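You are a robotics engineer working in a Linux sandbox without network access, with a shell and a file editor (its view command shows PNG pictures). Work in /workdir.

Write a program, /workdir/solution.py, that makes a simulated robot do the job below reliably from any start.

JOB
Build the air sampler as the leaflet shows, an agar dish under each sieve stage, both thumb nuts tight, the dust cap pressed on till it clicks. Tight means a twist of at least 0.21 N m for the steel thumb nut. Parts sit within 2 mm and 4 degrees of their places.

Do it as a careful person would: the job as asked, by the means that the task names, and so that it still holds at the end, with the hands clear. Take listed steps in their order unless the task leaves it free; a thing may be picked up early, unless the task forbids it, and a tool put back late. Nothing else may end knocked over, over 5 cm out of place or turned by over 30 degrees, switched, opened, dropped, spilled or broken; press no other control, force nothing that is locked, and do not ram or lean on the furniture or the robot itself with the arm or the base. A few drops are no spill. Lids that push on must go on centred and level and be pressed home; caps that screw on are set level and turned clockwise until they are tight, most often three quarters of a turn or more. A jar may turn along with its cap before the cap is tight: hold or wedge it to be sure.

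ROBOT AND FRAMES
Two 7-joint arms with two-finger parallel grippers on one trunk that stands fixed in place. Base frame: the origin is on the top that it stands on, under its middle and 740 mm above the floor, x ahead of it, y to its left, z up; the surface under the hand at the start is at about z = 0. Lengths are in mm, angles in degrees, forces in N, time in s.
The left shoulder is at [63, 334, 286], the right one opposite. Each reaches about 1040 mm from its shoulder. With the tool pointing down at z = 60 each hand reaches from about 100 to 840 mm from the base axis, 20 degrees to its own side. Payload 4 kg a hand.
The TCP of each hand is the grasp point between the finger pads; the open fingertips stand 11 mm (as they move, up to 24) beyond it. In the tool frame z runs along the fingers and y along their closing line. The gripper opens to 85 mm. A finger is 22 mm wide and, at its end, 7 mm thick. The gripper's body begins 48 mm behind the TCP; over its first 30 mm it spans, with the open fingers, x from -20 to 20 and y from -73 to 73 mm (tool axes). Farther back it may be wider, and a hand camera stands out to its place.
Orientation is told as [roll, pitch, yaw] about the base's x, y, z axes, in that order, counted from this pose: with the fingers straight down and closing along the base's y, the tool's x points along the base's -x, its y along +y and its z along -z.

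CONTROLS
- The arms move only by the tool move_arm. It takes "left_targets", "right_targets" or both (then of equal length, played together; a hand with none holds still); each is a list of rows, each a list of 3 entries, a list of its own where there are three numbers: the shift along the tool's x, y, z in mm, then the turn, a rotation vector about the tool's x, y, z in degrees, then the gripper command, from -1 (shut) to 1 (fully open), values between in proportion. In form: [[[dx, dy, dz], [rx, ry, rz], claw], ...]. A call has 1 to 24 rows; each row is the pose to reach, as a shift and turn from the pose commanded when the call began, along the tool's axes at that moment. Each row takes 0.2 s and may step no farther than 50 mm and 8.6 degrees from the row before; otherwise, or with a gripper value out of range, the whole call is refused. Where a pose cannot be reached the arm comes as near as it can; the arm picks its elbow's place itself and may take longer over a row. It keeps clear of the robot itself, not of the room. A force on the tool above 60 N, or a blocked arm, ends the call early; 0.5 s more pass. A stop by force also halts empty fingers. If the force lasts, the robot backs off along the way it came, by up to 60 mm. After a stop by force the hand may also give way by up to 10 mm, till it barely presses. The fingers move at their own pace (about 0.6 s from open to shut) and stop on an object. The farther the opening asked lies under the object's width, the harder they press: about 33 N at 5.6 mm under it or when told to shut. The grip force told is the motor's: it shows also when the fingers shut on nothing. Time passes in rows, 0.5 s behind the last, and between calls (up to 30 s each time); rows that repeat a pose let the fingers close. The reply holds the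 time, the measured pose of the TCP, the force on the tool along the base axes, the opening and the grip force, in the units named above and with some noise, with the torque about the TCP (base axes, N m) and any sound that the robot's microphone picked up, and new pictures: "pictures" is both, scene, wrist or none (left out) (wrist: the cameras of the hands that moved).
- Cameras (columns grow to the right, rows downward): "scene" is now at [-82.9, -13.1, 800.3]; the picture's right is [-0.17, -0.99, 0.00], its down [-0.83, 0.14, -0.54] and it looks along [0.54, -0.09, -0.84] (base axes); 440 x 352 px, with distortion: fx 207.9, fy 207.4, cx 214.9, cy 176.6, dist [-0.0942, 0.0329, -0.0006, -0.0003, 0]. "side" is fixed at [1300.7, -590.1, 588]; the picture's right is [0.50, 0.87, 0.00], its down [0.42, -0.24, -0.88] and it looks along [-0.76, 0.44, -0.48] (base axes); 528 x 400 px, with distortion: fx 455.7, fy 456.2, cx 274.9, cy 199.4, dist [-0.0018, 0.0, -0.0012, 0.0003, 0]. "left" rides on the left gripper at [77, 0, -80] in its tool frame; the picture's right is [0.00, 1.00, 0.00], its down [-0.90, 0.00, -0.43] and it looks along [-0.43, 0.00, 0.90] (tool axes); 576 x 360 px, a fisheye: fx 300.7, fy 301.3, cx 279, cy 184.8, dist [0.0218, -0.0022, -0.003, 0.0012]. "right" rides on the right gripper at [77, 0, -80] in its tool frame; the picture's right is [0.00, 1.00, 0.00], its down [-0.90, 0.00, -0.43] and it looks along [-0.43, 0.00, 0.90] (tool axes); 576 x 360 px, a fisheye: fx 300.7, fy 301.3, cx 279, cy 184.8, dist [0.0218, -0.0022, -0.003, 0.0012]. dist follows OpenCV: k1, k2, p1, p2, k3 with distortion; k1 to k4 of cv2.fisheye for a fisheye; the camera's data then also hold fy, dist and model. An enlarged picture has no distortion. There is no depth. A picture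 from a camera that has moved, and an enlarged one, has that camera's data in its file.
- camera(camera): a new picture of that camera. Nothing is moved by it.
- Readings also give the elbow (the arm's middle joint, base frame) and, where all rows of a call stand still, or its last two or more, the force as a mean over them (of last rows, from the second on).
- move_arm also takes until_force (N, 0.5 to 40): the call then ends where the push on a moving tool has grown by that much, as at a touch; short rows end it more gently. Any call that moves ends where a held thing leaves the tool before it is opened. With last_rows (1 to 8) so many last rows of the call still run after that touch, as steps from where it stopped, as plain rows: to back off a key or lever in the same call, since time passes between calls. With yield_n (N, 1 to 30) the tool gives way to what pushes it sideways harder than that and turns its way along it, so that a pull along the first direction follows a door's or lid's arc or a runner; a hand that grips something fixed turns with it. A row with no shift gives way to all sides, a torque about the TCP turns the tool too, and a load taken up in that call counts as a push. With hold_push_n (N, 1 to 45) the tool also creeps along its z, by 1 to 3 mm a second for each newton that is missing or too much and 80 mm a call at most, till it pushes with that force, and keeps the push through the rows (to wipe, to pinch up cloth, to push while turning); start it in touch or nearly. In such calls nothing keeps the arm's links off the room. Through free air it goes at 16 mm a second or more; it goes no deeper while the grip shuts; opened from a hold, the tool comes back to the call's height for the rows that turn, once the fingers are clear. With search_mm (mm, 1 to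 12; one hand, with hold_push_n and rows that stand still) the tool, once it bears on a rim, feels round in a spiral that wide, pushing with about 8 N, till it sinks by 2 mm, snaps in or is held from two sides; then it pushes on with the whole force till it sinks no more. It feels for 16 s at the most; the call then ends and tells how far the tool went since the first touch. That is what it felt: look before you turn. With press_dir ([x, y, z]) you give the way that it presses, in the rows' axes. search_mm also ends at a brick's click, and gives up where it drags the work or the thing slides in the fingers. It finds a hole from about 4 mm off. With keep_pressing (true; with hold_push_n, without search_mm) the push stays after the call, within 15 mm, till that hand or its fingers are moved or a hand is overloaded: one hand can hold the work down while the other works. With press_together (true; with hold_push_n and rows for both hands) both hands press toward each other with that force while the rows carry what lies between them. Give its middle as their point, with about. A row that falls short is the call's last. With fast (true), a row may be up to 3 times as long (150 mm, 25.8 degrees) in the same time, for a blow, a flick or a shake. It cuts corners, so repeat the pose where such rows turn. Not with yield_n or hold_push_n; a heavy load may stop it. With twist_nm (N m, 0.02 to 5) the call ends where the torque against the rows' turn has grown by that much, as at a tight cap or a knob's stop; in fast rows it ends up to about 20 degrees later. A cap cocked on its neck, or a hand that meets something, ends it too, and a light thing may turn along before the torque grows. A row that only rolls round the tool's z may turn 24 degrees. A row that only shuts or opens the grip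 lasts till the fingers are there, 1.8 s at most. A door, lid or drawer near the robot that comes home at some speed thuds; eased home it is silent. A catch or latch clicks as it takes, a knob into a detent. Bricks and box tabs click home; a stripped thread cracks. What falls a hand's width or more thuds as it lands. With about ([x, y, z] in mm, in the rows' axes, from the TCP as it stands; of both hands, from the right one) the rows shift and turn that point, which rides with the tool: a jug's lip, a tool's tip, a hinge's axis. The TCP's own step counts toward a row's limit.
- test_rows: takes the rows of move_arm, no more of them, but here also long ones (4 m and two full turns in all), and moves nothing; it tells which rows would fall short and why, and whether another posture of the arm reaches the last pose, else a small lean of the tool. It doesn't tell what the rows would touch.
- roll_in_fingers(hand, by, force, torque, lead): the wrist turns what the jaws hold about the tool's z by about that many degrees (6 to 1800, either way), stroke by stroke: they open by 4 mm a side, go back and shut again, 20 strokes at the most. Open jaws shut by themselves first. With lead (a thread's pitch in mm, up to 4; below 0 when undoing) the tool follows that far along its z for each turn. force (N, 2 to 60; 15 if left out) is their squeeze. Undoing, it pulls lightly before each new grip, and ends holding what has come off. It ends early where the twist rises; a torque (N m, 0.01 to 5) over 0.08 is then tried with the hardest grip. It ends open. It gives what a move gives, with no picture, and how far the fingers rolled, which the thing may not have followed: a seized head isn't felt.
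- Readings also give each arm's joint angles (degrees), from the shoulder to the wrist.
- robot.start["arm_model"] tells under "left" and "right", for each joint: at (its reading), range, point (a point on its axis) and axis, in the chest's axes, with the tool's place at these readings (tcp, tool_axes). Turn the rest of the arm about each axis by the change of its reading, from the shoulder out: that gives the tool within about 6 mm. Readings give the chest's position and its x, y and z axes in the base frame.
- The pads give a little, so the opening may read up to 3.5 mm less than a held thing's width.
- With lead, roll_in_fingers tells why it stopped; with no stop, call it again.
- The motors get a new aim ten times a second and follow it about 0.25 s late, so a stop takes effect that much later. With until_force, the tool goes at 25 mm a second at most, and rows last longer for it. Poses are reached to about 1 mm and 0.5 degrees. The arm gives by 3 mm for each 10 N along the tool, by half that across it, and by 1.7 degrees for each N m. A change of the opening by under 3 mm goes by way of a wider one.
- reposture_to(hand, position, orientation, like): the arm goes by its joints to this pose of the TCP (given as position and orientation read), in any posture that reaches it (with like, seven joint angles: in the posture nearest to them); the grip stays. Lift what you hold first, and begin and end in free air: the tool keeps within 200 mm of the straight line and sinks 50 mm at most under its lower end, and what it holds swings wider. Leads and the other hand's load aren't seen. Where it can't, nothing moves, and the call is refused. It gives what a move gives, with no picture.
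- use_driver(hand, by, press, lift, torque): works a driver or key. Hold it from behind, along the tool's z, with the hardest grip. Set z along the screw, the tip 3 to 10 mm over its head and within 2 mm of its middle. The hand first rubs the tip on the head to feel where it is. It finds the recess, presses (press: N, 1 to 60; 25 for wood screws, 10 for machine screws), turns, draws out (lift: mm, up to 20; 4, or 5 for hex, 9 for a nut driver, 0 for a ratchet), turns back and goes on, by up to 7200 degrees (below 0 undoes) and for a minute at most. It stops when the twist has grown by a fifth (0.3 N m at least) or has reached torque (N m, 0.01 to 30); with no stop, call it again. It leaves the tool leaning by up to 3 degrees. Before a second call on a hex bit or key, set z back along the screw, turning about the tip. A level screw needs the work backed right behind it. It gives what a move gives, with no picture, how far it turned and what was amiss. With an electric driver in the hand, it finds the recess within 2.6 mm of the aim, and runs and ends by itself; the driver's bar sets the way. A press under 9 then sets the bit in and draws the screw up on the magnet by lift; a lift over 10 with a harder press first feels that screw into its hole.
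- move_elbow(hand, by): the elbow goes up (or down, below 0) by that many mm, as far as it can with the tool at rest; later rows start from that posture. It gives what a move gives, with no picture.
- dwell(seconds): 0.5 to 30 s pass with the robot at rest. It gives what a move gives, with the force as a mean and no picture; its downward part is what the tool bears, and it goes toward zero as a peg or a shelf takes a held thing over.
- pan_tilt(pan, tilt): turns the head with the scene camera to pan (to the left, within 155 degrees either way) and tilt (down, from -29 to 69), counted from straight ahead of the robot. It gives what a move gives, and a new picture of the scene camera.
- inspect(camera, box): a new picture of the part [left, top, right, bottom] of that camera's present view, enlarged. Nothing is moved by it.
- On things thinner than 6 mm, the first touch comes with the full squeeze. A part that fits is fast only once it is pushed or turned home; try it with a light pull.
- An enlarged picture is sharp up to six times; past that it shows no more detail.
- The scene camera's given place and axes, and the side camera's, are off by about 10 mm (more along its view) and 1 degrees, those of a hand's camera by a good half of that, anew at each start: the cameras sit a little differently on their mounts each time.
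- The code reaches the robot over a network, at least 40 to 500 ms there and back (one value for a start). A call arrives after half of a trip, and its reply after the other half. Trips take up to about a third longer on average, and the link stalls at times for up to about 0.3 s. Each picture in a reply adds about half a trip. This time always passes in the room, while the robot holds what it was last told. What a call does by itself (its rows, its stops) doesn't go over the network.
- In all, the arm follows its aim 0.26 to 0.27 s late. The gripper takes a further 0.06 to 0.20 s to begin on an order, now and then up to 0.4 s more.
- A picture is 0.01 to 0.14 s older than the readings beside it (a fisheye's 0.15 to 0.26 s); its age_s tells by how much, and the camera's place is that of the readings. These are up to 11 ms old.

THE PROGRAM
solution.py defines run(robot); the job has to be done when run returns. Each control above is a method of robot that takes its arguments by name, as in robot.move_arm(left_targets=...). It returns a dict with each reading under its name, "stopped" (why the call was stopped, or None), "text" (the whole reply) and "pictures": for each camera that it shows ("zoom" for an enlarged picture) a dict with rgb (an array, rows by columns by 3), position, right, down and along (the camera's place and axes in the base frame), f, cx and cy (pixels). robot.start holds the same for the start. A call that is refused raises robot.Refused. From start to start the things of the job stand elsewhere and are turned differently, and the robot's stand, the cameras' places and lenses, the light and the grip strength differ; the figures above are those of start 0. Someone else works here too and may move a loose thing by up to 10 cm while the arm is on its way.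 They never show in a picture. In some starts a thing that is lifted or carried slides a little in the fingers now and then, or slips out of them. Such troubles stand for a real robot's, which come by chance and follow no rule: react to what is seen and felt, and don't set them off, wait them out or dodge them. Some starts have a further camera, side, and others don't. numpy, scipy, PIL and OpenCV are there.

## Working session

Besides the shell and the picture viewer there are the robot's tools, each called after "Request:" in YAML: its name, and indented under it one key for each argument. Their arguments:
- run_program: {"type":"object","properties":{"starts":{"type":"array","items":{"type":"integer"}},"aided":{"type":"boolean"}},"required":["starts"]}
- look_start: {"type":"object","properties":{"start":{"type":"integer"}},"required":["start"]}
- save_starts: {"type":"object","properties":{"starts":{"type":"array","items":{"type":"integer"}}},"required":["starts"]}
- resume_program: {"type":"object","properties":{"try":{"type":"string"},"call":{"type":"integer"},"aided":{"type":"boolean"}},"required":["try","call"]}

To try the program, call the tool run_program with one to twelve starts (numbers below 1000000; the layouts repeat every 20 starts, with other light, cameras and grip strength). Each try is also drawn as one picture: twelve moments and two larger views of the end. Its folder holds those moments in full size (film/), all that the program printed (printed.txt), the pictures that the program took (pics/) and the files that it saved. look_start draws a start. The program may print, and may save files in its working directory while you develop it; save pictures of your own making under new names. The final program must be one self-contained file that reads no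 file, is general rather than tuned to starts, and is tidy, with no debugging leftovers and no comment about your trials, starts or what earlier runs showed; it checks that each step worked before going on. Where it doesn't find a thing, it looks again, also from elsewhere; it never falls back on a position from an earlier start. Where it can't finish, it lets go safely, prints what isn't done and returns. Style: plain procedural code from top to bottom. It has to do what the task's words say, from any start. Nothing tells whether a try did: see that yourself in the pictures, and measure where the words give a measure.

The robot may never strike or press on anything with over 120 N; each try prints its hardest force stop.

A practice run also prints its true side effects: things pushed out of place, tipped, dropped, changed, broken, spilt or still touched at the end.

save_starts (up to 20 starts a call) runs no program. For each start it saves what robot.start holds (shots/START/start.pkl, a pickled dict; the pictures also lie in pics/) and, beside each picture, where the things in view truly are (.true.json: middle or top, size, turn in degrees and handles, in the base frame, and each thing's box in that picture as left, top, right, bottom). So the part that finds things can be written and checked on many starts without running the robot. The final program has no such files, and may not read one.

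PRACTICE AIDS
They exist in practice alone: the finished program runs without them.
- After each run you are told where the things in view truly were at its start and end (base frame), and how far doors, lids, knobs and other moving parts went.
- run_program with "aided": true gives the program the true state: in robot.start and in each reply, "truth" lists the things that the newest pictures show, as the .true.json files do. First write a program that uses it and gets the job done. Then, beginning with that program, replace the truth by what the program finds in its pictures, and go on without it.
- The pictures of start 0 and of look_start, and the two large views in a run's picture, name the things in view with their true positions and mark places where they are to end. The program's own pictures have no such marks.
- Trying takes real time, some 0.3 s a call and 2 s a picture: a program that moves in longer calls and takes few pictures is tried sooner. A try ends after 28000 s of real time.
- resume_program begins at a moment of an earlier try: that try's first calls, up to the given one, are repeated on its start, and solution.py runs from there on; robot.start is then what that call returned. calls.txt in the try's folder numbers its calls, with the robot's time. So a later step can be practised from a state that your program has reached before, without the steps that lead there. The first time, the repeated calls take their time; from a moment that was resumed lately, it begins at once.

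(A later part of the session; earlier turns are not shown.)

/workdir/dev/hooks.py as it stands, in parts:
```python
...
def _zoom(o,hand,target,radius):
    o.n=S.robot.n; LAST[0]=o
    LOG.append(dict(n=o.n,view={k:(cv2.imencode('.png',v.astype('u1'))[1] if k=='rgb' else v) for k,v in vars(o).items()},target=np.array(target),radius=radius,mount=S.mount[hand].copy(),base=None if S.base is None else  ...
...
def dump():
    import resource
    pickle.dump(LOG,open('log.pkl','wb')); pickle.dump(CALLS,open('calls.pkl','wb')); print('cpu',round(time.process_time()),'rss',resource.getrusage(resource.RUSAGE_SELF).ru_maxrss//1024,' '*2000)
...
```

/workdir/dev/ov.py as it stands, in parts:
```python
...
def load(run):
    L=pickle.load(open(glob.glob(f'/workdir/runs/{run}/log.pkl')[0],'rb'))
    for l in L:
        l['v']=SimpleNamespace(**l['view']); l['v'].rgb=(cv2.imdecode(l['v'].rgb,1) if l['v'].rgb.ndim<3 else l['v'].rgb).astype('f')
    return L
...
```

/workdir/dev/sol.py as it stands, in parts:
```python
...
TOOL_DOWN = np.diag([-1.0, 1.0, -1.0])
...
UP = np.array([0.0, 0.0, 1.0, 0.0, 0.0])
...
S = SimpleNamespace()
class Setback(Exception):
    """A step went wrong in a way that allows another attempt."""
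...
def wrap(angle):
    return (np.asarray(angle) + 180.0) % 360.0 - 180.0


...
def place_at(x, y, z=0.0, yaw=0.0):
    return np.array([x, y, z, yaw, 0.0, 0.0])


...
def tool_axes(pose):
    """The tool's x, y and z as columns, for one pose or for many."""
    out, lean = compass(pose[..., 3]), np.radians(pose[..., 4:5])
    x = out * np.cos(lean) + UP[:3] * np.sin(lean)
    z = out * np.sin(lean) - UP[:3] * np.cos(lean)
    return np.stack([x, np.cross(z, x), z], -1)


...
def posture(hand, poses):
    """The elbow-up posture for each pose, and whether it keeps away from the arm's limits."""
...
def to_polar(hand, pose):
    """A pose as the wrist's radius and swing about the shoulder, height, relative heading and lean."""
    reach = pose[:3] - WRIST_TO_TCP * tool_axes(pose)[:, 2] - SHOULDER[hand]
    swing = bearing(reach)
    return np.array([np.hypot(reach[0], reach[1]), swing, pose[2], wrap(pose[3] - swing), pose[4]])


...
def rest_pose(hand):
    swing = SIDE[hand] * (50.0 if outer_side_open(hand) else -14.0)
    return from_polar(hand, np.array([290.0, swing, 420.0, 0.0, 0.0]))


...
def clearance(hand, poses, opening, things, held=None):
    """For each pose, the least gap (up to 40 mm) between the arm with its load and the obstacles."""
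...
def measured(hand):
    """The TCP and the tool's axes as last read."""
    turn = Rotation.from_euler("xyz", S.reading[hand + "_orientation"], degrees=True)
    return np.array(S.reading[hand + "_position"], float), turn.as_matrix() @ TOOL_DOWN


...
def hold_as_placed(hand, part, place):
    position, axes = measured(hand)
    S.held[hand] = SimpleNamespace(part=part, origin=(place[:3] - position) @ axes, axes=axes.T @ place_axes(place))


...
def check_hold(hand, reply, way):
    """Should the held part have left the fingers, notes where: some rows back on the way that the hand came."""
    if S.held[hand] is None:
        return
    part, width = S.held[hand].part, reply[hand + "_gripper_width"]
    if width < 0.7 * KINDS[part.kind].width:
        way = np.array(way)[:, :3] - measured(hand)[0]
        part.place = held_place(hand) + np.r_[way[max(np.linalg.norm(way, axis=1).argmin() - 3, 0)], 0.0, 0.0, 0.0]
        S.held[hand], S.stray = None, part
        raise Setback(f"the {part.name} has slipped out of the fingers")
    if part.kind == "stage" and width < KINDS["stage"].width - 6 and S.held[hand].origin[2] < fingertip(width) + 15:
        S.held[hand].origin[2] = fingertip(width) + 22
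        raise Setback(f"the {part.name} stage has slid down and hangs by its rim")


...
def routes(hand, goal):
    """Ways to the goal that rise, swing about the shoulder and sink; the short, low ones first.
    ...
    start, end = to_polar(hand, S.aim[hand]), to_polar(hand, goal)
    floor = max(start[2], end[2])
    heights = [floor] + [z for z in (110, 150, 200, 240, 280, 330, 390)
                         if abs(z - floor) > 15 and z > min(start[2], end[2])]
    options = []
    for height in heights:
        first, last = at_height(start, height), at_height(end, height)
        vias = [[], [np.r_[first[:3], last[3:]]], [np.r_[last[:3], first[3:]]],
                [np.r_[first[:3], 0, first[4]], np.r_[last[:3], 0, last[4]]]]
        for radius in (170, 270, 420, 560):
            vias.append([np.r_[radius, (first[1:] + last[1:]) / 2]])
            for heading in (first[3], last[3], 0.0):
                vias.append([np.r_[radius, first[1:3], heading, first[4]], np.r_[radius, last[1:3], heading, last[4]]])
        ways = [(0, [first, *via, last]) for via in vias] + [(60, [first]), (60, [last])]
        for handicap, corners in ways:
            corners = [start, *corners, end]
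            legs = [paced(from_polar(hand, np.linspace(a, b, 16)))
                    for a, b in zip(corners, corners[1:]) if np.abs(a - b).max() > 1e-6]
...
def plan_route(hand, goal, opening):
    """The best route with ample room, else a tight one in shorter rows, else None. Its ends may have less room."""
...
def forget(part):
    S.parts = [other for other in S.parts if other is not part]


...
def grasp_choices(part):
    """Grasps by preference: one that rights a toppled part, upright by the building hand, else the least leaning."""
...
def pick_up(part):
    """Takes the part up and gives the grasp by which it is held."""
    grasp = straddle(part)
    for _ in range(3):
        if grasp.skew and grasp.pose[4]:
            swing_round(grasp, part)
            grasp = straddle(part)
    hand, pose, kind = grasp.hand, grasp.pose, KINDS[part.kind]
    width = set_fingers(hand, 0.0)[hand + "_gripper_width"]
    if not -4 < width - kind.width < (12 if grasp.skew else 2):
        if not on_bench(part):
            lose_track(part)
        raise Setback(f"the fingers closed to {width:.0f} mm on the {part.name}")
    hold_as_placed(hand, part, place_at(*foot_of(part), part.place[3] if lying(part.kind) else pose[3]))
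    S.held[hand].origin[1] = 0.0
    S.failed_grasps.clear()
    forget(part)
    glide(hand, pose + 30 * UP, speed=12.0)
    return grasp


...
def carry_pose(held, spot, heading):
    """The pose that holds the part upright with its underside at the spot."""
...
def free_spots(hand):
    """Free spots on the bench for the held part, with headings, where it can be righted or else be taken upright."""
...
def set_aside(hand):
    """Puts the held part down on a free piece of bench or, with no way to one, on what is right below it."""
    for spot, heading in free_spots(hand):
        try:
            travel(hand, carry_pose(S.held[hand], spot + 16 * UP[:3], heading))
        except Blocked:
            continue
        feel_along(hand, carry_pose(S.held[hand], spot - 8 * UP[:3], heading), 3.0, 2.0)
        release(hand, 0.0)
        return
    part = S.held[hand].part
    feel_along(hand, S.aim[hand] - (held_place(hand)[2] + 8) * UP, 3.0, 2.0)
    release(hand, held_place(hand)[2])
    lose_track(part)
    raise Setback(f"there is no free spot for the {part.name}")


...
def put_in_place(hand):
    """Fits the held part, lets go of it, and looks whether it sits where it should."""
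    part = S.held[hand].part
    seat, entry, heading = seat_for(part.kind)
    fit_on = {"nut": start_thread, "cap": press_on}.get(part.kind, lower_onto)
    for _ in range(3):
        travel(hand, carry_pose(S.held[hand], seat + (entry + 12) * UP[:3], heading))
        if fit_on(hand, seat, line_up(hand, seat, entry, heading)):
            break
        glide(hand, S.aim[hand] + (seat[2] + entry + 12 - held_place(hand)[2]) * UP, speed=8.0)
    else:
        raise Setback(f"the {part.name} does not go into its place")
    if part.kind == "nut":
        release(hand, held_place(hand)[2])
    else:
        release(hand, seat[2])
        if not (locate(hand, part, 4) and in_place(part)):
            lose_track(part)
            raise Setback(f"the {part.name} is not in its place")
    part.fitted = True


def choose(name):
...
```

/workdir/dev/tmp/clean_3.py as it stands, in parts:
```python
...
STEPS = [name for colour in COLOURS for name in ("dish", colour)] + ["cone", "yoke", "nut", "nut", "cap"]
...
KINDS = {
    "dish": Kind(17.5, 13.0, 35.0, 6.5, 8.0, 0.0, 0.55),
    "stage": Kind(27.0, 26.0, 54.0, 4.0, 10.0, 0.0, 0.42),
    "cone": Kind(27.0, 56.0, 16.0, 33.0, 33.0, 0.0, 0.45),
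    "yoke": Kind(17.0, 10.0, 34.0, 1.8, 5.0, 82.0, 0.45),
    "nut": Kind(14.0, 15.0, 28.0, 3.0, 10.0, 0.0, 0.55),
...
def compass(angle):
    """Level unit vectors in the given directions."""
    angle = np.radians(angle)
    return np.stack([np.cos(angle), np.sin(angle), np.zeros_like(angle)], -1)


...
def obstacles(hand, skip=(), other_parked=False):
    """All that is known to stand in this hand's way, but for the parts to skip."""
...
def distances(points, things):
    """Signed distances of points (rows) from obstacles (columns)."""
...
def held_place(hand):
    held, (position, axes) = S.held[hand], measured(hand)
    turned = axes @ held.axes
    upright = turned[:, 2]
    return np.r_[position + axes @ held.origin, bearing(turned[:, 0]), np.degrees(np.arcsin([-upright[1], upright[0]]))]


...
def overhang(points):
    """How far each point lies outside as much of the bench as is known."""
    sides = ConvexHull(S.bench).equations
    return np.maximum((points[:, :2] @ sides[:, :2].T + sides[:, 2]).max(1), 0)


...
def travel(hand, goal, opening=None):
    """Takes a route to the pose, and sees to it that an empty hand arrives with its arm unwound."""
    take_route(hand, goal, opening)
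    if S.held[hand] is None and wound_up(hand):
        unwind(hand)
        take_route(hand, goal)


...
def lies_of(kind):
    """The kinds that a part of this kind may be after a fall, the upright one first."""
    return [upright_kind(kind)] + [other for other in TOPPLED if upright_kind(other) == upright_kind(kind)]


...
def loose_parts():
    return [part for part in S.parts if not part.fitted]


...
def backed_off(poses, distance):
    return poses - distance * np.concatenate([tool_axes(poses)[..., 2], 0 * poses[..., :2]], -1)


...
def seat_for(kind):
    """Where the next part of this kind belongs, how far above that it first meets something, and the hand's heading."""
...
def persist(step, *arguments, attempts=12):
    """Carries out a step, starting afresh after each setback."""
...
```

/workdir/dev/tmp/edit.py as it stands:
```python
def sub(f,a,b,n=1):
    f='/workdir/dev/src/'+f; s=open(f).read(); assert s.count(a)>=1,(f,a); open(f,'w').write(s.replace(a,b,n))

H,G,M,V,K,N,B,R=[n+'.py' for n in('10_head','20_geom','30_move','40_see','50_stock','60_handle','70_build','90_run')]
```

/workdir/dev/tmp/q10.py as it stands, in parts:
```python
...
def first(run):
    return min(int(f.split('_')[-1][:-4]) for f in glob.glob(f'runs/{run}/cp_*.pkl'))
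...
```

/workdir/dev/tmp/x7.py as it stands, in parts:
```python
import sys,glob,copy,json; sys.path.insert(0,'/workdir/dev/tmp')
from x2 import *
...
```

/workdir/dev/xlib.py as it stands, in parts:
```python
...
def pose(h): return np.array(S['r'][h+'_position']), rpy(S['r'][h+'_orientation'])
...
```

```bash
cd /workdir && ls runs/044_start253/*.pkl; grep -n CHECKPOINT runs/044_start253/printed.txt; cat > dev/tmp/w1.py <<'E'
import sys,pickle,time,numpy as np
sys.path.insert(0,'/workdir/dev')
import sol
from sol import *
np.set_printoptions(suppress=True,linewidth=200,precision=1)
d,k=pickle.load(open(sys.argv[1],'rb')); vars(S).update(d)
def put(hand,pose):
    S.aim[hand]=pose.copy(); S.aim_axes[hand]=tool_axes(pose)
    S.reading[hand+'_position']=list(pose[:3]); S.reading[hand+'_orientation']=list(Rotation.from_matrix(tool_axes(pose)@TOOL_DOWN).as_euler('xyz',degrees=True))
print([(p.name,p.fitted,p.place[:3]) for p in S.parts])
part=[p for p in S.parts if p.name=='orange'][0]; part.place=place_at(163,-331)
put('right',rest_pose('right'))
for g in list(islice(grasp_choices(part),12)):
    put(g.hand,g.pose); hold_as_placed(g.hand,part,part.place); forget(part); put(g.hand,g.pose+30*UP); S.reading[g.hand+'_gripper_width']=52
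    t=time.time(); res=[]
    for spot,h in free_spots(g.hand):
        r=plan_route(g.hand,carry_pose(S.held[g.hand],spot+16*UP[:3],h),52); res.append((spot[:2],round(h),r is not None))
    print(g.hand,g.pose,round(g.merit,1),'span',posture(g.hand,g.pose+45*UP).span.round(),res,round(time.time()-t,1))
    S.held[g.hand]=None; S.parts.append(part); put(g.hand,rest_pose(g.hand))
E
python3 dev/tmp/w1.py $(ls runs/044_start253/cp_35[0-6].pkl | tail -1)
```

```text
runs/044_start253/calls.pkl
runs/044_start253/cp_100.pkl
runs/044_start253/cp_128.pkl
runs/044_start253/cp_163.pkl
runs/044_start253/cp_188.pkl
runs/044_start253/cp_224.pkl
runs/044_start253/cp_248.pkl
runs/044_start253/cp_301.pkl
runs/044_start253/cp_331.pkl
runs/044_start253/cp_351.pkl
runs/044_start253/cp_390.pkl
runs/044_start253/cp_436.pkl
runs/044_start253/cp_490.pkl
runs/044_start253/cp_513.pkl
runs/044_start253/cp_565.pkl
runs/044_start253/cp_587.pkl
runs/044_start253/cp_615.pkl
runs/044_start253/cp_814.pkl
runs/044_start253/cp_819.pkl
runs/044_start253/log.pkl
runs/044_start253/stack.pkl
29:#100 t266 CHECKPOINT prepared
43:#128 t322 CHECKPOINT dish
63:#163 t399 CHECKPOINT blue
75:#188 t451 CHECKPOINT dish
96:#224 t528 CHECKPOINT green
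108:#248 t579 CHECKPOINT dish
131:#301 t707 CHECKPOINT yellow
145:#331 t776 CHECKPOINT RECOVER
157:#351 t817 CHECKPOINT dish
177:#390 t907 CHECKPOINT orange
200:#436 t1010 CHECKPOINT dish
227:#490 t1135 CHECKPOINT red
240:#513 t1182 CHECKPOINT cone
267:#565 t1298 CHECKPOINT yoke
281:#587 t1342 CHECKPOINT nut
295:#615 t1402 CHECKPOINT nut
354:#814 t1901 CHECKPOINT cap
356:#819 t1911 CHECKPOINT RECOVER
[('yoke', False, array([ 39.4, 161.8,   0. ])), ('orange', False, array([ 164.2, -353.7,    0. ])), ('nut', False, array([338.7, -76.2,   0. ])), ('cone', False, array([ 390.2, -148.2,    0. ])), ('dish', True, array([ 185.6, -150.4,   30. ])), ('blue', True, array([ 185.2, -150.6,   30. ])), ('dish', True, array([ 185.2, -150. ,   51. ])), ('green', True, array([ 185.6, -149.7,   51. ])), ('dish', True, array([ 185.1, -150.6,   72. ])), ('red', False, array([ 242.7, -467.2,    0. ])), ('yellow', True, array([ 185.1, -150.8,   72. ])), ('dish', False, array([168.8, 342.4,   0. ])), ('cap', False, array([320.7,  78.3,   0. ])), ('nut', False, array([274.2, -73.2,   0. ])), ('dish', True, array([ 184.7, -150.2,   93. ]))]
left [ 162.6 -331.    26.6    0.   -16. ] 20.6 span 692.0 [(array([  25., -150.]), -4, False), (array([225.,  25.]), -62, False), (array([  75., -100.]), -88, False), (array([325.,   0.]), -51, False), (array([150.,  25.]), -14, False)] 5.8
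left [ 162.6 -331.1   26.6   10.   -16. ] 18.5 span 678.0 [(array([  25., -150.]), -4, False), (array([225.,  25.]), -62, False), (array([  75., -100.]), -88, False), (array([325.,   0.]), -51, False), (array([150.,  25.]), -14, False)] 6.3
left [ 162.6 -331.1   26.6   20.   -16. ] 15.9 span 663.0 [(array([  25., -150.]), -4, False), (array([225.,  25.]), -62, False), (array([  75., -100.]), -88, False), (array([325.,   0.]), -51, False), (array([150.,  25.]), -14, False)] 6.5
left [ 163.6 -330.9   27.    10.   -24. ] 30.0 span 682.0 [(array([  25., -150.]), 26, False), (array([225.,  25.]), -62, True), (array([325.,   0.]), -51, True), (array([150.,  25.]), -14, True), (array([225., 100.]), -54, False)] 6.1
left [ 163.6 -330.8   27.    20.   -24. ] 27.3 span 660.0 [(array([  25., -150.]), 26, False), (array([225.,  25.]), -62, False), (array([325.,   0.]), -51, True), (array([150.,  25.]), -14, False), (array([225., 100.]), -54, False)] 6.7
left [ 163.5 -330.7   27.    30.   -24. ] 19.2 span 638.0 [(array([  25., -150.]), 26, False), (array([225.,  25.]), -62, False), (array([325.,   0.]), -51, False), (array([150.,  25.]), -14, False), (array([225., 100.]), -54, False)] 7.4
left [ 165.3 -330.6   27.1   10.   -32. ] 37.0 span 688.0 [(array([225.,  25.]), -62, False), (array([325.,   0.]), -51, True), (array([150.,  25.]), -14, False), (array([225., 100.]), -54, False), (array([ 325., -250.]), 25, True)] 7.2
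left [ 165.2 -330.2   27.1   20.   -32. ] 31.9 span 659.0 [(array([225.,  25.]), -62, False), (array([325.,   0.]), -51, True), (array([150.,  25.]), -14, False), (array([225., 100.]), -54, False), (array([ 325., -250.]), 25, True)] 7.5
left [ 165.  -329.8   27.1   30.   -32. ] 19.2 span 630.0 [(array([225.,  25.]), -62, False), (array([325.,   0.]), -51, True), (array([150.,  25.]), -14, False), (array([225., 100.]), -54, False), (array([ 325., -250.]), 25, True)] 7.2
left [ 167.7 -330.2   26.6  190.    40. ] 16.5 span 696.0 [(array([325.,   0.]), -141, True), (array([ 325., -250.]), -65, True), (array([ 200., -325.]), -138, True), (array([ 275., -325.]), -132, True), (array([ 300., -175.]), -125, True)] 4.7
left [ 167.5 -329.4   26.6  200.    40. ] 14.7 span 661.0 [(array([325.,   0.]), -141, True), (array([ 325., -250.]), -65, True), (array([ 200., -325.]), -138, True), (array([ 275., -325.]), -132, True), (array([ 300., -175.]), -125, True)] 4.6
left [ 167.1 -328.6   26.6  210.    40. ] 13.7 span 625.0 [(array([325.,   0.]), -141, True), (array([ 325., -250.]), -65, True), (array([ 200., -325.]), -138, True), (array([ 275., -325.]), -132, True), (array([ 300., -175.]), -125, True)] 4.3
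```

```bash
cd /workdir && cp solution.py dev/tmp/clean_3_kept.py && cat > solution.py <<'E'
def run(robot):
    s = robot.start
    print({k: v for k, v in s.items() if k.startswith("right") or k in ("stopped", "heard", "time_s")})
    r = robot.camera(camera="right")
    print([(t["name"], t["centre"], t.get("tilt")) for t in r.get("truth", []) if "nut" in t["name"]])
E
```

```text
(no output)
```

Request:
resume_program:
  try: "046_start297"
  call: 399
  aided: true

```text
start 297: the program ran to its end; ended at 963 s after 1 calls; force stops 0; side effects: as nut0 on the floor; as nut1 is still touched; picture: runs/048_start297/film.png
truly, at the start (base frame, mm): agar dish middle [963.0, -322.0, 7.0], turned -38.0 degrees; blue sieve stage middle [204.0, -294.0, 13.0], turned 142.0 degrees; agar dish middle [846.0, -128.0, 7.0], turned 89.0 degrees; green sieve stage middle [433.0, -77.0, 13.0], turned 55.0 degrees; agar dish middle [786.0, -246.0, 7.0], turned 131.0 degrees; yellow sieve stage middle [463.0, -296.0, 13.0], turned -29.0 degrees; agar dish middle [758.0, -316.0, 7.0], turned 55.0 degrees; orange sieve stage middle [402.0, -171.0, 13.0], turned 40.0 degrees; agar dish middle [651.0, -313.0, 7.0], turned -132.0 degrees; red sieve stage middle [268.0, -176.0, 13.0], turned -171.0 degrees; inlet cone middle [561.0, -338.0, 28.0], turned -7.0 degrees; black yoke middle [698.0, -35.0, 5.0], turned -92.0 degrees; steel thumb nut middle [661.0, -153.0, 8.0], turned -105.0 degrees; steel thumb nut middle [756.0, -125.0, 8.0], turned -179.0 degrees; white dust cap middle [639.0, -380.0, 8.0], turned -44.0 degrees; sampler leaflet middle [422.0, 109.0, 133.0], turned 8.0 degrees
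truly, at the end (base frame, mm): agar dish middle [549.0, -185.0, 121.0], turned 100.0 degrees; blue sieve stage middle [549.0, -185.0, 43.0], turned 140.0 degrees; agar dish middle [550.0, -185.0, 100.0], turned 105.0 degrees; green sieve stage middle [550.0, -186.0, 64.0], turned 34.0 degrees; agar dish middle [550.0, -185.0, 58.0], turned -115.0 degrees; yellow sieve stage middle [550.0, -186.0, 85.0], turned 73.0 degrees; agar dish middle [550.0, -186.0, 79.0], turned 95.0 degrees; orange sieve stage middle [550.0, -185.0, 106.0], turned -89.0 degrees; agar dish middle [550.0, -185.0, 37.0], turned -132.0 degrees; red sieve stage middle [550.0, -186.0, 127.0], turned -170.0 degrees; inlet cone middle [550.0, -185.0, 163.0], turned 33.0 degrees; black yoke middle [550.0, -185.0, 171.0], turned -180.0 degrees; steel thumb nut middle [457.0, -302.0, -732.0], turned 95.0 degrees; steel thumb nut middle [615.0, -185.0, 190.0], turned 69.0 degrees; white dust cap middle [639.0, -380.0, 8.0], turned -44.0 degrees; sampler leaflet middle [422.0, 109.0, 133.0], turned 8.0 degrees
{'stopped': "stopped in row 7 (right hand): the force on the tool changed by as much as was asked; the commanded pose now lies on the row's line, as far along as the tool got", 'time_s': 962.7, 'right_position': [614.7, -186.2, 210.2], 'right_orientation': [0.0, -0.3, 84.4], 'right_contact_force': [0.5, -2.1, 0.7], 'right_torque': [-0.01, 0.02, 0.0], 'right_gripper_width': 26.9, 'right_gripper_force': 32.9, 'right_joint angles': [27.0, 41.2, 25.6, 66.9, -17.4, 75.4, -98.2], 'right_elbow': [308.8, -209.8, 598.0], "right joints allow a turn about the tool's z of": [90.0, -310.0]}
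[('steel thumb nut', [457.0, -302.0, -732.0], 180), ('steel thumb nut', [615.0, -185.0, 190.0], 0)]
```

```bash
cd /workdir && sed -n 335,382p runs/046_start297/calls.txt | awk '{printf "%s %s %s | ", $1,$2,$4} END{print ""}'; python3 - <<'E'
import json,glob
for f in sorted(glob.glob('/workdir/runs/046_start297/pics/*_zoom.json'))[-26:]:
    d=json.load(open(f)); print(f[-13:], d['position'], d['along'])
E
```

```text
335 803.3 move_arm | 336 803.6 inspect | 337 807.0 move_arm | 338 807.4 inspect | 339 809.2 move_arm | 340 812.9 move_arm | 341 815.3 move_arm | 342 817.1 move_arm | 343 819.0 move_arm | 344 823.8 move_arm | 345 825.2 move_arm | 346 827.5 move_arm | 347 829.0 move_arm | 348 831.2 move_arm | 349 832.9 move_arm | 350 834.3 move_arm | 351 838.5 move_arm | 352 838.8 inspect | 353 842.0 move_arm | 354 845.0 move_arm | 355 845.3 inspect | 356 853.8 move_arm | 357 857.0 move_arm | 358 857.3 inspect | 359 860.5 move_arm | 360 863.6 move_arm | 361 863.9 inspect | 362 873.0 move_arm | 363 873.4 inspect | 364 879.0 move_arm | 365 879.4 inspect | 366 887.1 move_arm | 367 887.4 inspect | 368 890.7 move_arm | 369 891.0 inspect | 370 892.9 move_arm | 371 895.1 move_arm | 372 896.9 move_arm | 373 898.8 move_arm | 374 902.7 move_arm | 375 905.9 move_arm | 376 909.0 move_arm | 377 910.5 move_arm | 378 912.3 move_arm | 379 915.0 move_arm | 380 915.3 inspect | 381 919.5 move_arm | 382 919.8 inspect | 
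367_zoom.json [700.2, 44.5, 221.0] [-0.0149, -0.4309, -0.9023]
369_zoom.json [699.6, 43.7, 136.9] [-0.0117, -0.4315, -0.902]
377_zoom.json [628.9, -183.1, 307.1] [-0.4364, -0.0012, -0.8997]
382_zoom.json [629.4, -185.4, 309.0] [-0.4309, -0.0013, -0.9024]
384_zoom.json [762.8, -169.2, 217.9] [-0.544, 0.1001, -0.8332]
386_zoom.json [752.3, -167.9, 138.2] [-0.5456, 0.0935, -0.8328]
401_zoom.json [544.6, -398.9, 383.7] [-0.2189, 0.3698, -0.9029]
404_zoom.json [545.4, -247.0, 383.8] [-0.2142, -0.3776, -0.9009]
407_zoom.json [553.1, -417.8, 268.9] [-0.217, 0.3738, -0.9018]
411_zoom.json [555.0, -232.6, 269.4] [-0.2152, -0.3735, -0.9023]
413_zoom.json [486.8, -331.4, 258.3] [-0.007, -0.0073, -1.0]
415_zoom.json [477.3, -338.6, 448.0] [-0.0102, -0.0015, -1.0]
417_zoom.json [804.5, -107.4, 233.0] [-0.283, -0.1013, -0.9538]
419_zoom.json [812.9, -101.0, 152.2] [-0.2811, -0.1006, -0.9544]
431_zoom.json [576.4, -323.6, 220.9] [-0.4255, 0.0029, -0.905]
433_zoom.json [579.9, -325.7, 137.4] [-0.4331, 0.0025, -0.9013]
440_zoom.json [583.4, -111.1, 306.3] [0.1785, -0.3939, -0.9017]
455_zoom.json [661.9, -70.0, 447.9] [-0.0069, 0.0074, -1.0]
457_zoom.json [330.0, -83.4, 449.9] [-0.0099, 0.0064, -0.9999]
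461_zoom.json [674.7, -372.9, 450.5] [-0.0064, 0.0105, -0.9999]
467_zoom.json [663.2, -71.6, 447.8] [-0.003, 0.0021, -1.0]
470_zoom.json [337.6, -80.8, 446.2] [-0.0093, 0.0037, -1.0]
474_zoom.json [669.6, -374.3, 448.5] [-0.0048, 0.0091, -1.0]
476_zoom.json [350.1, -375.3, 450.4] [-0.005, 0.0082, -1.0]
478_zoom.json [841.5, -50.2, 427.2] [0.2437, -0.0661, -0.9676]
480_zoom.json [857.3, -329.3, 425.6] [0.2164, -0.1242, -0.9683]
```

```bash
cd /workdir && cp dev/tmp/clean_3.py solution.py && cp -r dev/src dev/tmp/src_v6 && python3 - <<'E'
import glob,re,pickle,collections
out=collections.defaultdict(dict)
for d in sorted(glob.glob('/workdir/runs/0[34]*')):
    n=int(d.split('start')[1])
    try: t=open(d+'/printed.txt').read()
    except: continue
    cps=re.findall(r'#(\d+) t\d+ CHECKPOINT (\w+)',t)
    names=[c for c in cps if c[1]!='RECOVER']
    if len(names)>=15 and names[0][1]=='prepared':
        out[n%20]=[f'{d}/cp_{k}.pkl' for k,_ in names]
print({k:(v[0].split('/')[3],len(v)) for k,v in sorted(out.items())})
pickle.dump(dict(out),open('/workdir/dev/tmp/cps.pkl','wb'))
E
cat > dev/tmp/mc.py <<'E'
"planning only: a part lies somewhere near its way; can it be brought to its place?"
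import os; os.environ['OMP_NUM_THREADS']=os.environ['OPENBLAS_NUM_THREADS']='1'
import sys,pickle,time,io,contextlib,importlib,collections,numpy as np
sys.path[:0]=['/workdir/dev','/workdir/dev/tmp']
m=importlib.import_module(sys.argv[1]); S=m.S; m.cv2.setNumThreads(1)
np.set_printoptions(suppress=True,linewidth=200,precision=0)
CPS=pickle.load(open('/workdir/dev/tmp/cps.pkl','rb')); CUR=[None]; PUT=[]
def put(hand,pose):
    S.aim[hand]=np.array(pose,float); S.aim_axes[hand]=m.tool_axes(S.aim[hand])
    S.reading[hand+'_position']=list(pose[:3]); S.reading[hand+'_orientation']=list(m.Rotation.from_matrix(S.aim_axes[hand]@m.TOOL_DOWN).as_euler('xyz',degrees=True))
def follow(hand,poses,opening=None,**o):
    if opening is not None:
        S.opening[hand]=float(np.clip(opening,0,85))
        if opening>0: S.reading[hand+'_gripper_width']=S.opening[hand]
        elif S.held[hand] is None: S.reading[hand+'_gripper_width']=m.KINDS[CUR[0].kind].width-1
    put(hand,list(poses)[-1])
    if S.held[hand] is not None and o and m.held_place(hand)[2]<0: put(hand,S.aim[hand]-m.held_place(hand)[2]*m.UP)
    return dict(S.reading,stopped=None)
def find_stray():
    p=S.stray; p.place=m.place_at(*p.place[:2],yaw=p.place[3]); S.parts.append(p); S.stray=None
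def put_in_place(hand):
    part=S.held[hand].part; seat,entry,heading=m.seat_for(part.kind)
    m.travel(hand,m.carry_pose(S.held[hand],seat+(entry+12)*m.UP[:3],heading))
def swing_round(g,part):
    part.place[3]=g.pose[3]; put(g.hand,m.backed_off(g.pose,m.LOOK_BACK))
_rel=m.release
def release(h,z): _rel(h,z); PUT.append(S.parts[-1].place[:2].round().astype(int).tolist())
nop=lambda *a,**k:None
vars(m).update(release=release,follow=follow,find_stray=find_stray,put_in_place=put_in_place,swing_round=swing_round,raise_elbow=nop,wound_up=nop,take_stock=nop,search=nop,locate=lambda *a:True,choose=lambda n:CUR[0])
def case(seed):
    r=np.random.default_rng(seed); L=sorted(CPS)[seed%len(CPS)]; step=int(r.integers(0,15))
    d,_=pickle.load(open(CPS[L][step],'rb')); vars(S).update(d); S.failed_grasps=[]; S.fallen=[]; S.robot=m.SimpleNamespace(Refused=ZeroDivisionError); PUT.clear()
    S.rests={h:5 for h in m.HANDS}
    for h in m.HANDS: put(h,m.rest_pose(h)); S.opening[h]=85
    name=m.STEPS[step]; c=[p for p in m.loose_parts() if p.name==name]; part=CUR[0]=c[int(r.integers(len(c)))]
    lies=m.lies_of(part.kind); part.kind=lies[0] if r.random()<.7 else lies[int(r.integers(len(lies)))]
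    things=m.obstacles('left',[part],True); k=m.KINDS[part.kind]; origin=part.place[:2].copy()
    while True:
        xy=origin+r.random()*(S.base[:2]-origin)+r.normal(0,45,2); yaw=r.uniform(-180,180)
        pts=np.array([np.r_[xy,3]+t*max(k.half_length-k.radius,0)*m.compass(yaw) for t in(-1,-.5,0,.5,1)])
        if m.distances(pts,things).min()>k.radius+1 and m.overhang(pts).max()<20: break
    part.place=m.place_at(*xy,yaw=yaw); kind=part.kind
    buf=io.StringIO(); t=time.time(); ok=True
    with contextlib.redirect_stdout(buf):
        try: m.persist(m.fetch_and_fit,name,attempts=int(os.environ.get('ATT',3)))
        except m.Hopeless: ok=False
    print(seed,'L',L,'step',step,kind,xy,'gap',round(float(m.distances(pts,things).min()-k.radius)),'OK' if ok else 'FAIL',round(time.time()-t),PUT,dict(collections.Counter(buf.getvalue().splitlines())) or '',flush=True)
if __name__=='__main__':
    for s in eval(sys.argv[2]): case(s)
E
cd dev/tmp; (timeout 270 python3 mc.py clean_3 "range(0,1000,2)" > mc_a.txt 2>&1 & timeout 270 python3 mc.py clean_3 "range(1,1000,2)" > mc_b.txt 2>&1; wait); cat mc_a.txt mc_b.txt | wc -l; grep -h "{\|Error\|line" mc_a.txt mc_b.txt | cut -c1-220
```

```text
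{0: ('044_start260', 16), 1: ('044_start241', 16), 2: ('042_start202', 16), 3: ('042_start203', 16), 4: ('039_start184', 16), 5: ('044_start245', 16), 6: ('039_start186', 16), 7: ('042_start227', 16), 8: ('039_start188', 16), 9: ('039_start189', 16), 10: ('041_start190', 16), 11: ('044_start271', 16), 12: ('044_start252', 16), 13: ('044_start253', 16), 14: ('044_start274', 16), 15: ('044_start255', 16), 16: ('044_start256', 16), 17: ('042_start217', 16), 18: ('042_start238', 16), 19: ('041_start199', 16)}
270
  File "/workdir/dev/tmp/mc.py", line 49, in <module>
  File "/workdir/dev/tmp/mc.py", line 35, in case
  File "numpy/random/_generator.pyx", line 677, in numpy.random._generator.Generator.integers
  File "numpy/random/_bounded_integers.pyx", line 1334, in numpy.random._bounded_integers._rand_int64
ValueError: high <= 0
167 L 7 step 11 yoke [ 96. 154.] gap 2 FAIL 7 [[96, 154]] {'no clear way for the right hand': 2, 'there is no free spot for the yoke': 1}
377 L 17 step 12 nut [ 672. -190.] gap 14 FAIL 44 [[672, -190], [672, -190], [672, -190]] {'there is no free spot for the nut': 3}
```

```bash
cd /workdir && md5sum solution.py dev/sol.py dev/tmp/clean_3.py && diff -r dev/src dev/tmp/src_v6 && echo same; wc -l dev/tmp/mc_a.txt dev/tmp/mc_b.txt; tail -8 dev/tmp/mc_a.txt | cut -c1-200; pgrep -af mc.py
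```

```text
b2468b1da2e1f39f6a134521761e1113  solution.py
b2468b1da2e1f39f6a134521761e1113  dev/sol.py
b2468b1da2e1f39f6a134521761e1113  dev/tmp/clean_3.py
same
   72 dev/tmp/mc_a.txt
  198 dev/tmp/mc_b.txt
  270 total
    for s in eval(sys.argv[2]): case(s)
                                ~~~~^^^
  File "/workdir/dev/tmp/mc.py", line 35, in case
    name=m.STEPS[step]; c=[p for p in m.loose_parts() if p.name==name]; part=CUR[0]=c[int(r.integers(len(c)))]
                                                                                          ~~~~~~~~~~^^^^^^^^
  File "numpy/random/_generator.pyx", line 677, in numpy.random._generator.Generator.integers
  File "numpy/random/_bounded_integers.pyx", line 1334, in numpy.random._bounded_integers._rand_int64
ValueError: high <= 0
```

```bash
cd /workdir/dev/tmp && cat > e50.py <<'E'
from edit import *
sub(N,"""    S.held[hand].origin[1] = 0.0
    S.failed_grasps.clear()
""","""    S.held[hand].origin[1] = 0.0
""")
sub(N,"""        release(hand, 0.0)
        return
""","""        release(hand, 0.0)
        S.failed_grasps.clear()
        return
""")
sub(B,"""            raise Setback(f"the {part.name} is not in its place")
    part.fitted = True
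""","""            raise Setback(f"the {part.name} is not in its place")
    part.fitted = True
    S.failed_grasps.clear()
""")
sub(M,"""                [np.r_[first[:3], 0, first[4]], np.r_[last[:3], 0, last[4]]]]
""","""                [np.r_[first[:3], 0, first[4]], np.r_[last[:3], 0, last[4]]],
                [np.r_[first[0], last[1], first[2:]]], [np.r_[last[0], first[1:]]]]
""")
E
python3 e50.py; cd /workdir; cat dev/src/*.py > dev/sol.py; sed -i 's/; part=CUR\[0\]=c\[int/\n    if not c: return\n    part=CUR[0]=c[int/' dev/tmp/mc.py
(sed -i 's/islice(grasp_choices(part),12)/islice(grasp_choices(part),4)/' dev/tmp/w1.py; python3 dev/tmp/w1.py runs/044_start253/cp_351.pkl | tail -4) & (cd dev/tmp; ATT=12 timeout 280 python3 mc.py sol "[167,377]"); wait
```

```text
167 L 7 step 11 yoke [ 96. 154.] gap 2 OK 17 [[96, 154], [96, 154], [375, -25]] {'no clear way for the right hand': 2, 'there is no free spot for the yoke': 2}
377 L 17 step 12 nut [ 672. -190.] gap 14 OK 5 [[500, -325]] 
left [ 162.6 -331.    26.6    0.   -16. ] 20.6 span 692.0 [(array([  25., -150.]), -4, False), (array([225.,  25.]), -62, False), (array([  75., -100.]), -88, False), (array([325.,   0.]), -51, False), (array([150.,  25.]), -14, False)] 7.3
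left [ 162.6 -331.1   26.6   10.   -16. ] 18.5 span 678.0 [(array([  25., -150.]), -4, False), (array([225.,  25.]), -62, False), (array([  75., -100.]), -88, False), (array([325.,   0.]), -51, False), (array([150.,  25.]), -14, False)] 7.8
left [ 162.6 -331.1   26.6   20.   -16. ] 15.9 span 663.0 [(array([  25., -150.]), -4, False), (array([225.,  25.]), -62, False), (array([  75., -100.]), -88, False), (array([325.,   0.]), -51, False), (array([150.,  25.]), -14, False)] 7.3
left [ 163.6 -330.9   27.    10.   -24. ] 30.0 span 682.0 [(array([  25., -150.]), 26, False), (array([225.,  25.]), -62, True), (array([325.,   0.]), -51, True), (array([150.,  25.]), -14, True), (array([225., 100.]), -54, True)] 5.8
```

```bash
cd /workdir && cat > dev/tmp/w2.py <<'E'
exec(open('/workdir/dev/tmp/w1.py').read().split('for g in')[0])
g=next(grasp_choices(part)); hand=g.hand
put(hand,g.pose); hold_as_placed(hand,part,part.place); forget(part); put(hand,g.pose+30*UP); S.reading[hand+'_gripper_width']=52
goal=carry_pose(S.held[hand],np.array([325,0,16.]),-51); things,held=obstacles(hand),S.held[hand]
ends=np.array([S.aim[hand],goal]); eg=clearance(hand,ends,52,things,held); print(eg,to_polar(hand,ends[0]),to_polar(hand,goal))
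res=[]
for path in routes(hand,goal):
    fe=np.linalg.norm(path[:,None,:2]-ends[:,:2],axis=2); tu=np.abs(wrap(path[:,None,3]-ends[:,3]))
    w=np.minimum(8,(eg-3+(0.1*fe+0.2*tu)*8/22).min(1)); c=clearance(hand,path,52,things,held)-w; p=posture(hand,path).passable
    res.append((c.min(),p.all(),path[c.argmin()],path[~p][:1],path[:,2].max()))
for r in sorted(res,key=lambda r:-r[0])[:8]: print(r)
print()
for r in sorted([r for r in res if r[1]],key=lambda r:-r[0])[:8]: print(r)
for dist in (20,45,85):
    put(hand,g.pose+30*UP); b=backed_off(S.aim[hand],dist); print(dist,clearance(hand,b[None],52,things,held),plan_route(hand,b,52) is not None); put(hand,b); print(plan_route(hand,goal,52) is not None)
E
python3 dev/tmp/w2.py runs/044_start253/cp_351.pkl | tail -24
```

```text
[13.2 33.5] [687.2 -74.1  56.6  74.1 -16. ] [508.1 -51.2  42.6   0.2 -16. ]
(np.float64(-0.5675992965698242), np.True_, array([ 202. , -287.9,   56.6,    4.5,  -16. ]), array([], shape=(0, 5), dtype=float64), np.float64(56.573659984532156))
(np.float64(-0.9492216110229492), np.True_, array([ 257.6, -200.8,   56.6,  -69.6,  -16. ]), array([], shape=(0, 5), dtype=float64), np.float64(56.573659984532156))
(np.float64(-1.1134977340698242), np.True_, array([ 257.3, -200.9,   56.6,  -69.4,  -16. ]), array([], shape=(0, 5), dtype=float64), np.float64(56.573659984532156))
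(np.float64(-1.220184326171875), np.True_, array([ 190.2, -287.8,   92.7,   -6.7,  -16. ]), array([], shape=(0, 5), dtype=float64), np.float64(330.0))
(np.float64(-2.3943119049072266), np.True_, array([ 204.2, -264.2,  124.2,  -10.3,  -16. ]), array([], shape=(0, 5), dtype=float64), np.float64(390.0))
(np.float64(-4.035403251647949), np.True_, array([ 192.6, -283.7,   83. ,   -7.4,  -16. ]), array([], shape=(0, 5), dtype=float64), np.float64(240.0))
(np.float64(-4.123417854309082), np.True_, array([ 192.7, -283.6,   88.9,   -7.4,  -16. ]), array([], shape=(0, 5), dtype=float64), np.float64(280.0))
(np.float64(-5.2011518478393555), np.True_, array([ 195.7, -278.6,   79.5,   -8.2,  -16. ]), array([], shape=(0, 5), dtype=float64), np.float64(200.0))

(np.float64(-0.5675992965698242), np.True_, array([ 202. , -287.9,   56.6,    4.5,  -16. ]), array([], shape=(0, 5), dtype=float64), np.float64(56.573659984532156))
(np.float64(-0.9492216110229492), np.True_, array([ 257.6, -200.8,   56.6,  -69.6,  -16. ]), array([], shape=(0, 5), dtype=float64), np.float64(56.573659984532156))
(np.float64(-1.1134977340698242), np.True_, array([ 257.3, -200.9,   56.6,  -69.4,  -16. ]), array([], shape=(0, 5), dtype=float64), np.float64(56.573659984532156))
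(np.float64(-1.220184326171875), np.True_, array([ 190.2, -287.8,   92.7,   -6.7,  -16. ]), array([], shape=(0, 5), dtype=float64), np.float64(330.0))
(np.float64(-2.3943119049072266), np.True_, array([ 204.2, -264.2,  124.2,  -10.3,  -16. ]), array([], shape=(0, 5), dtype=float64), np.float64(390.0))
(np.float64(-4.035403251647949), np.True_, array([ 192.6, -283.7,   83. ,   -7.4,  -16. ]), array([], shape=(0, 5), dtype=float64), np.float64(240.0))
(np.float64(-4.123417854309082), np.True_, array([ 192.7, -283.6,   88.9,   -7.4,  -16. ]), array([], shape=(0, 5), dtype=float64), np.float64(280.0))
(np.float64(-5.2011518478393555), np.True_, array([ 195.7, -278.6,   79.5,   -8.2,  -16. ]), array([], shape=(0, 5), dtype=float64), np.float64(200.0))
20 [13.2] True
True
45 [10.2] True
True
85 [21.2] True
True
```

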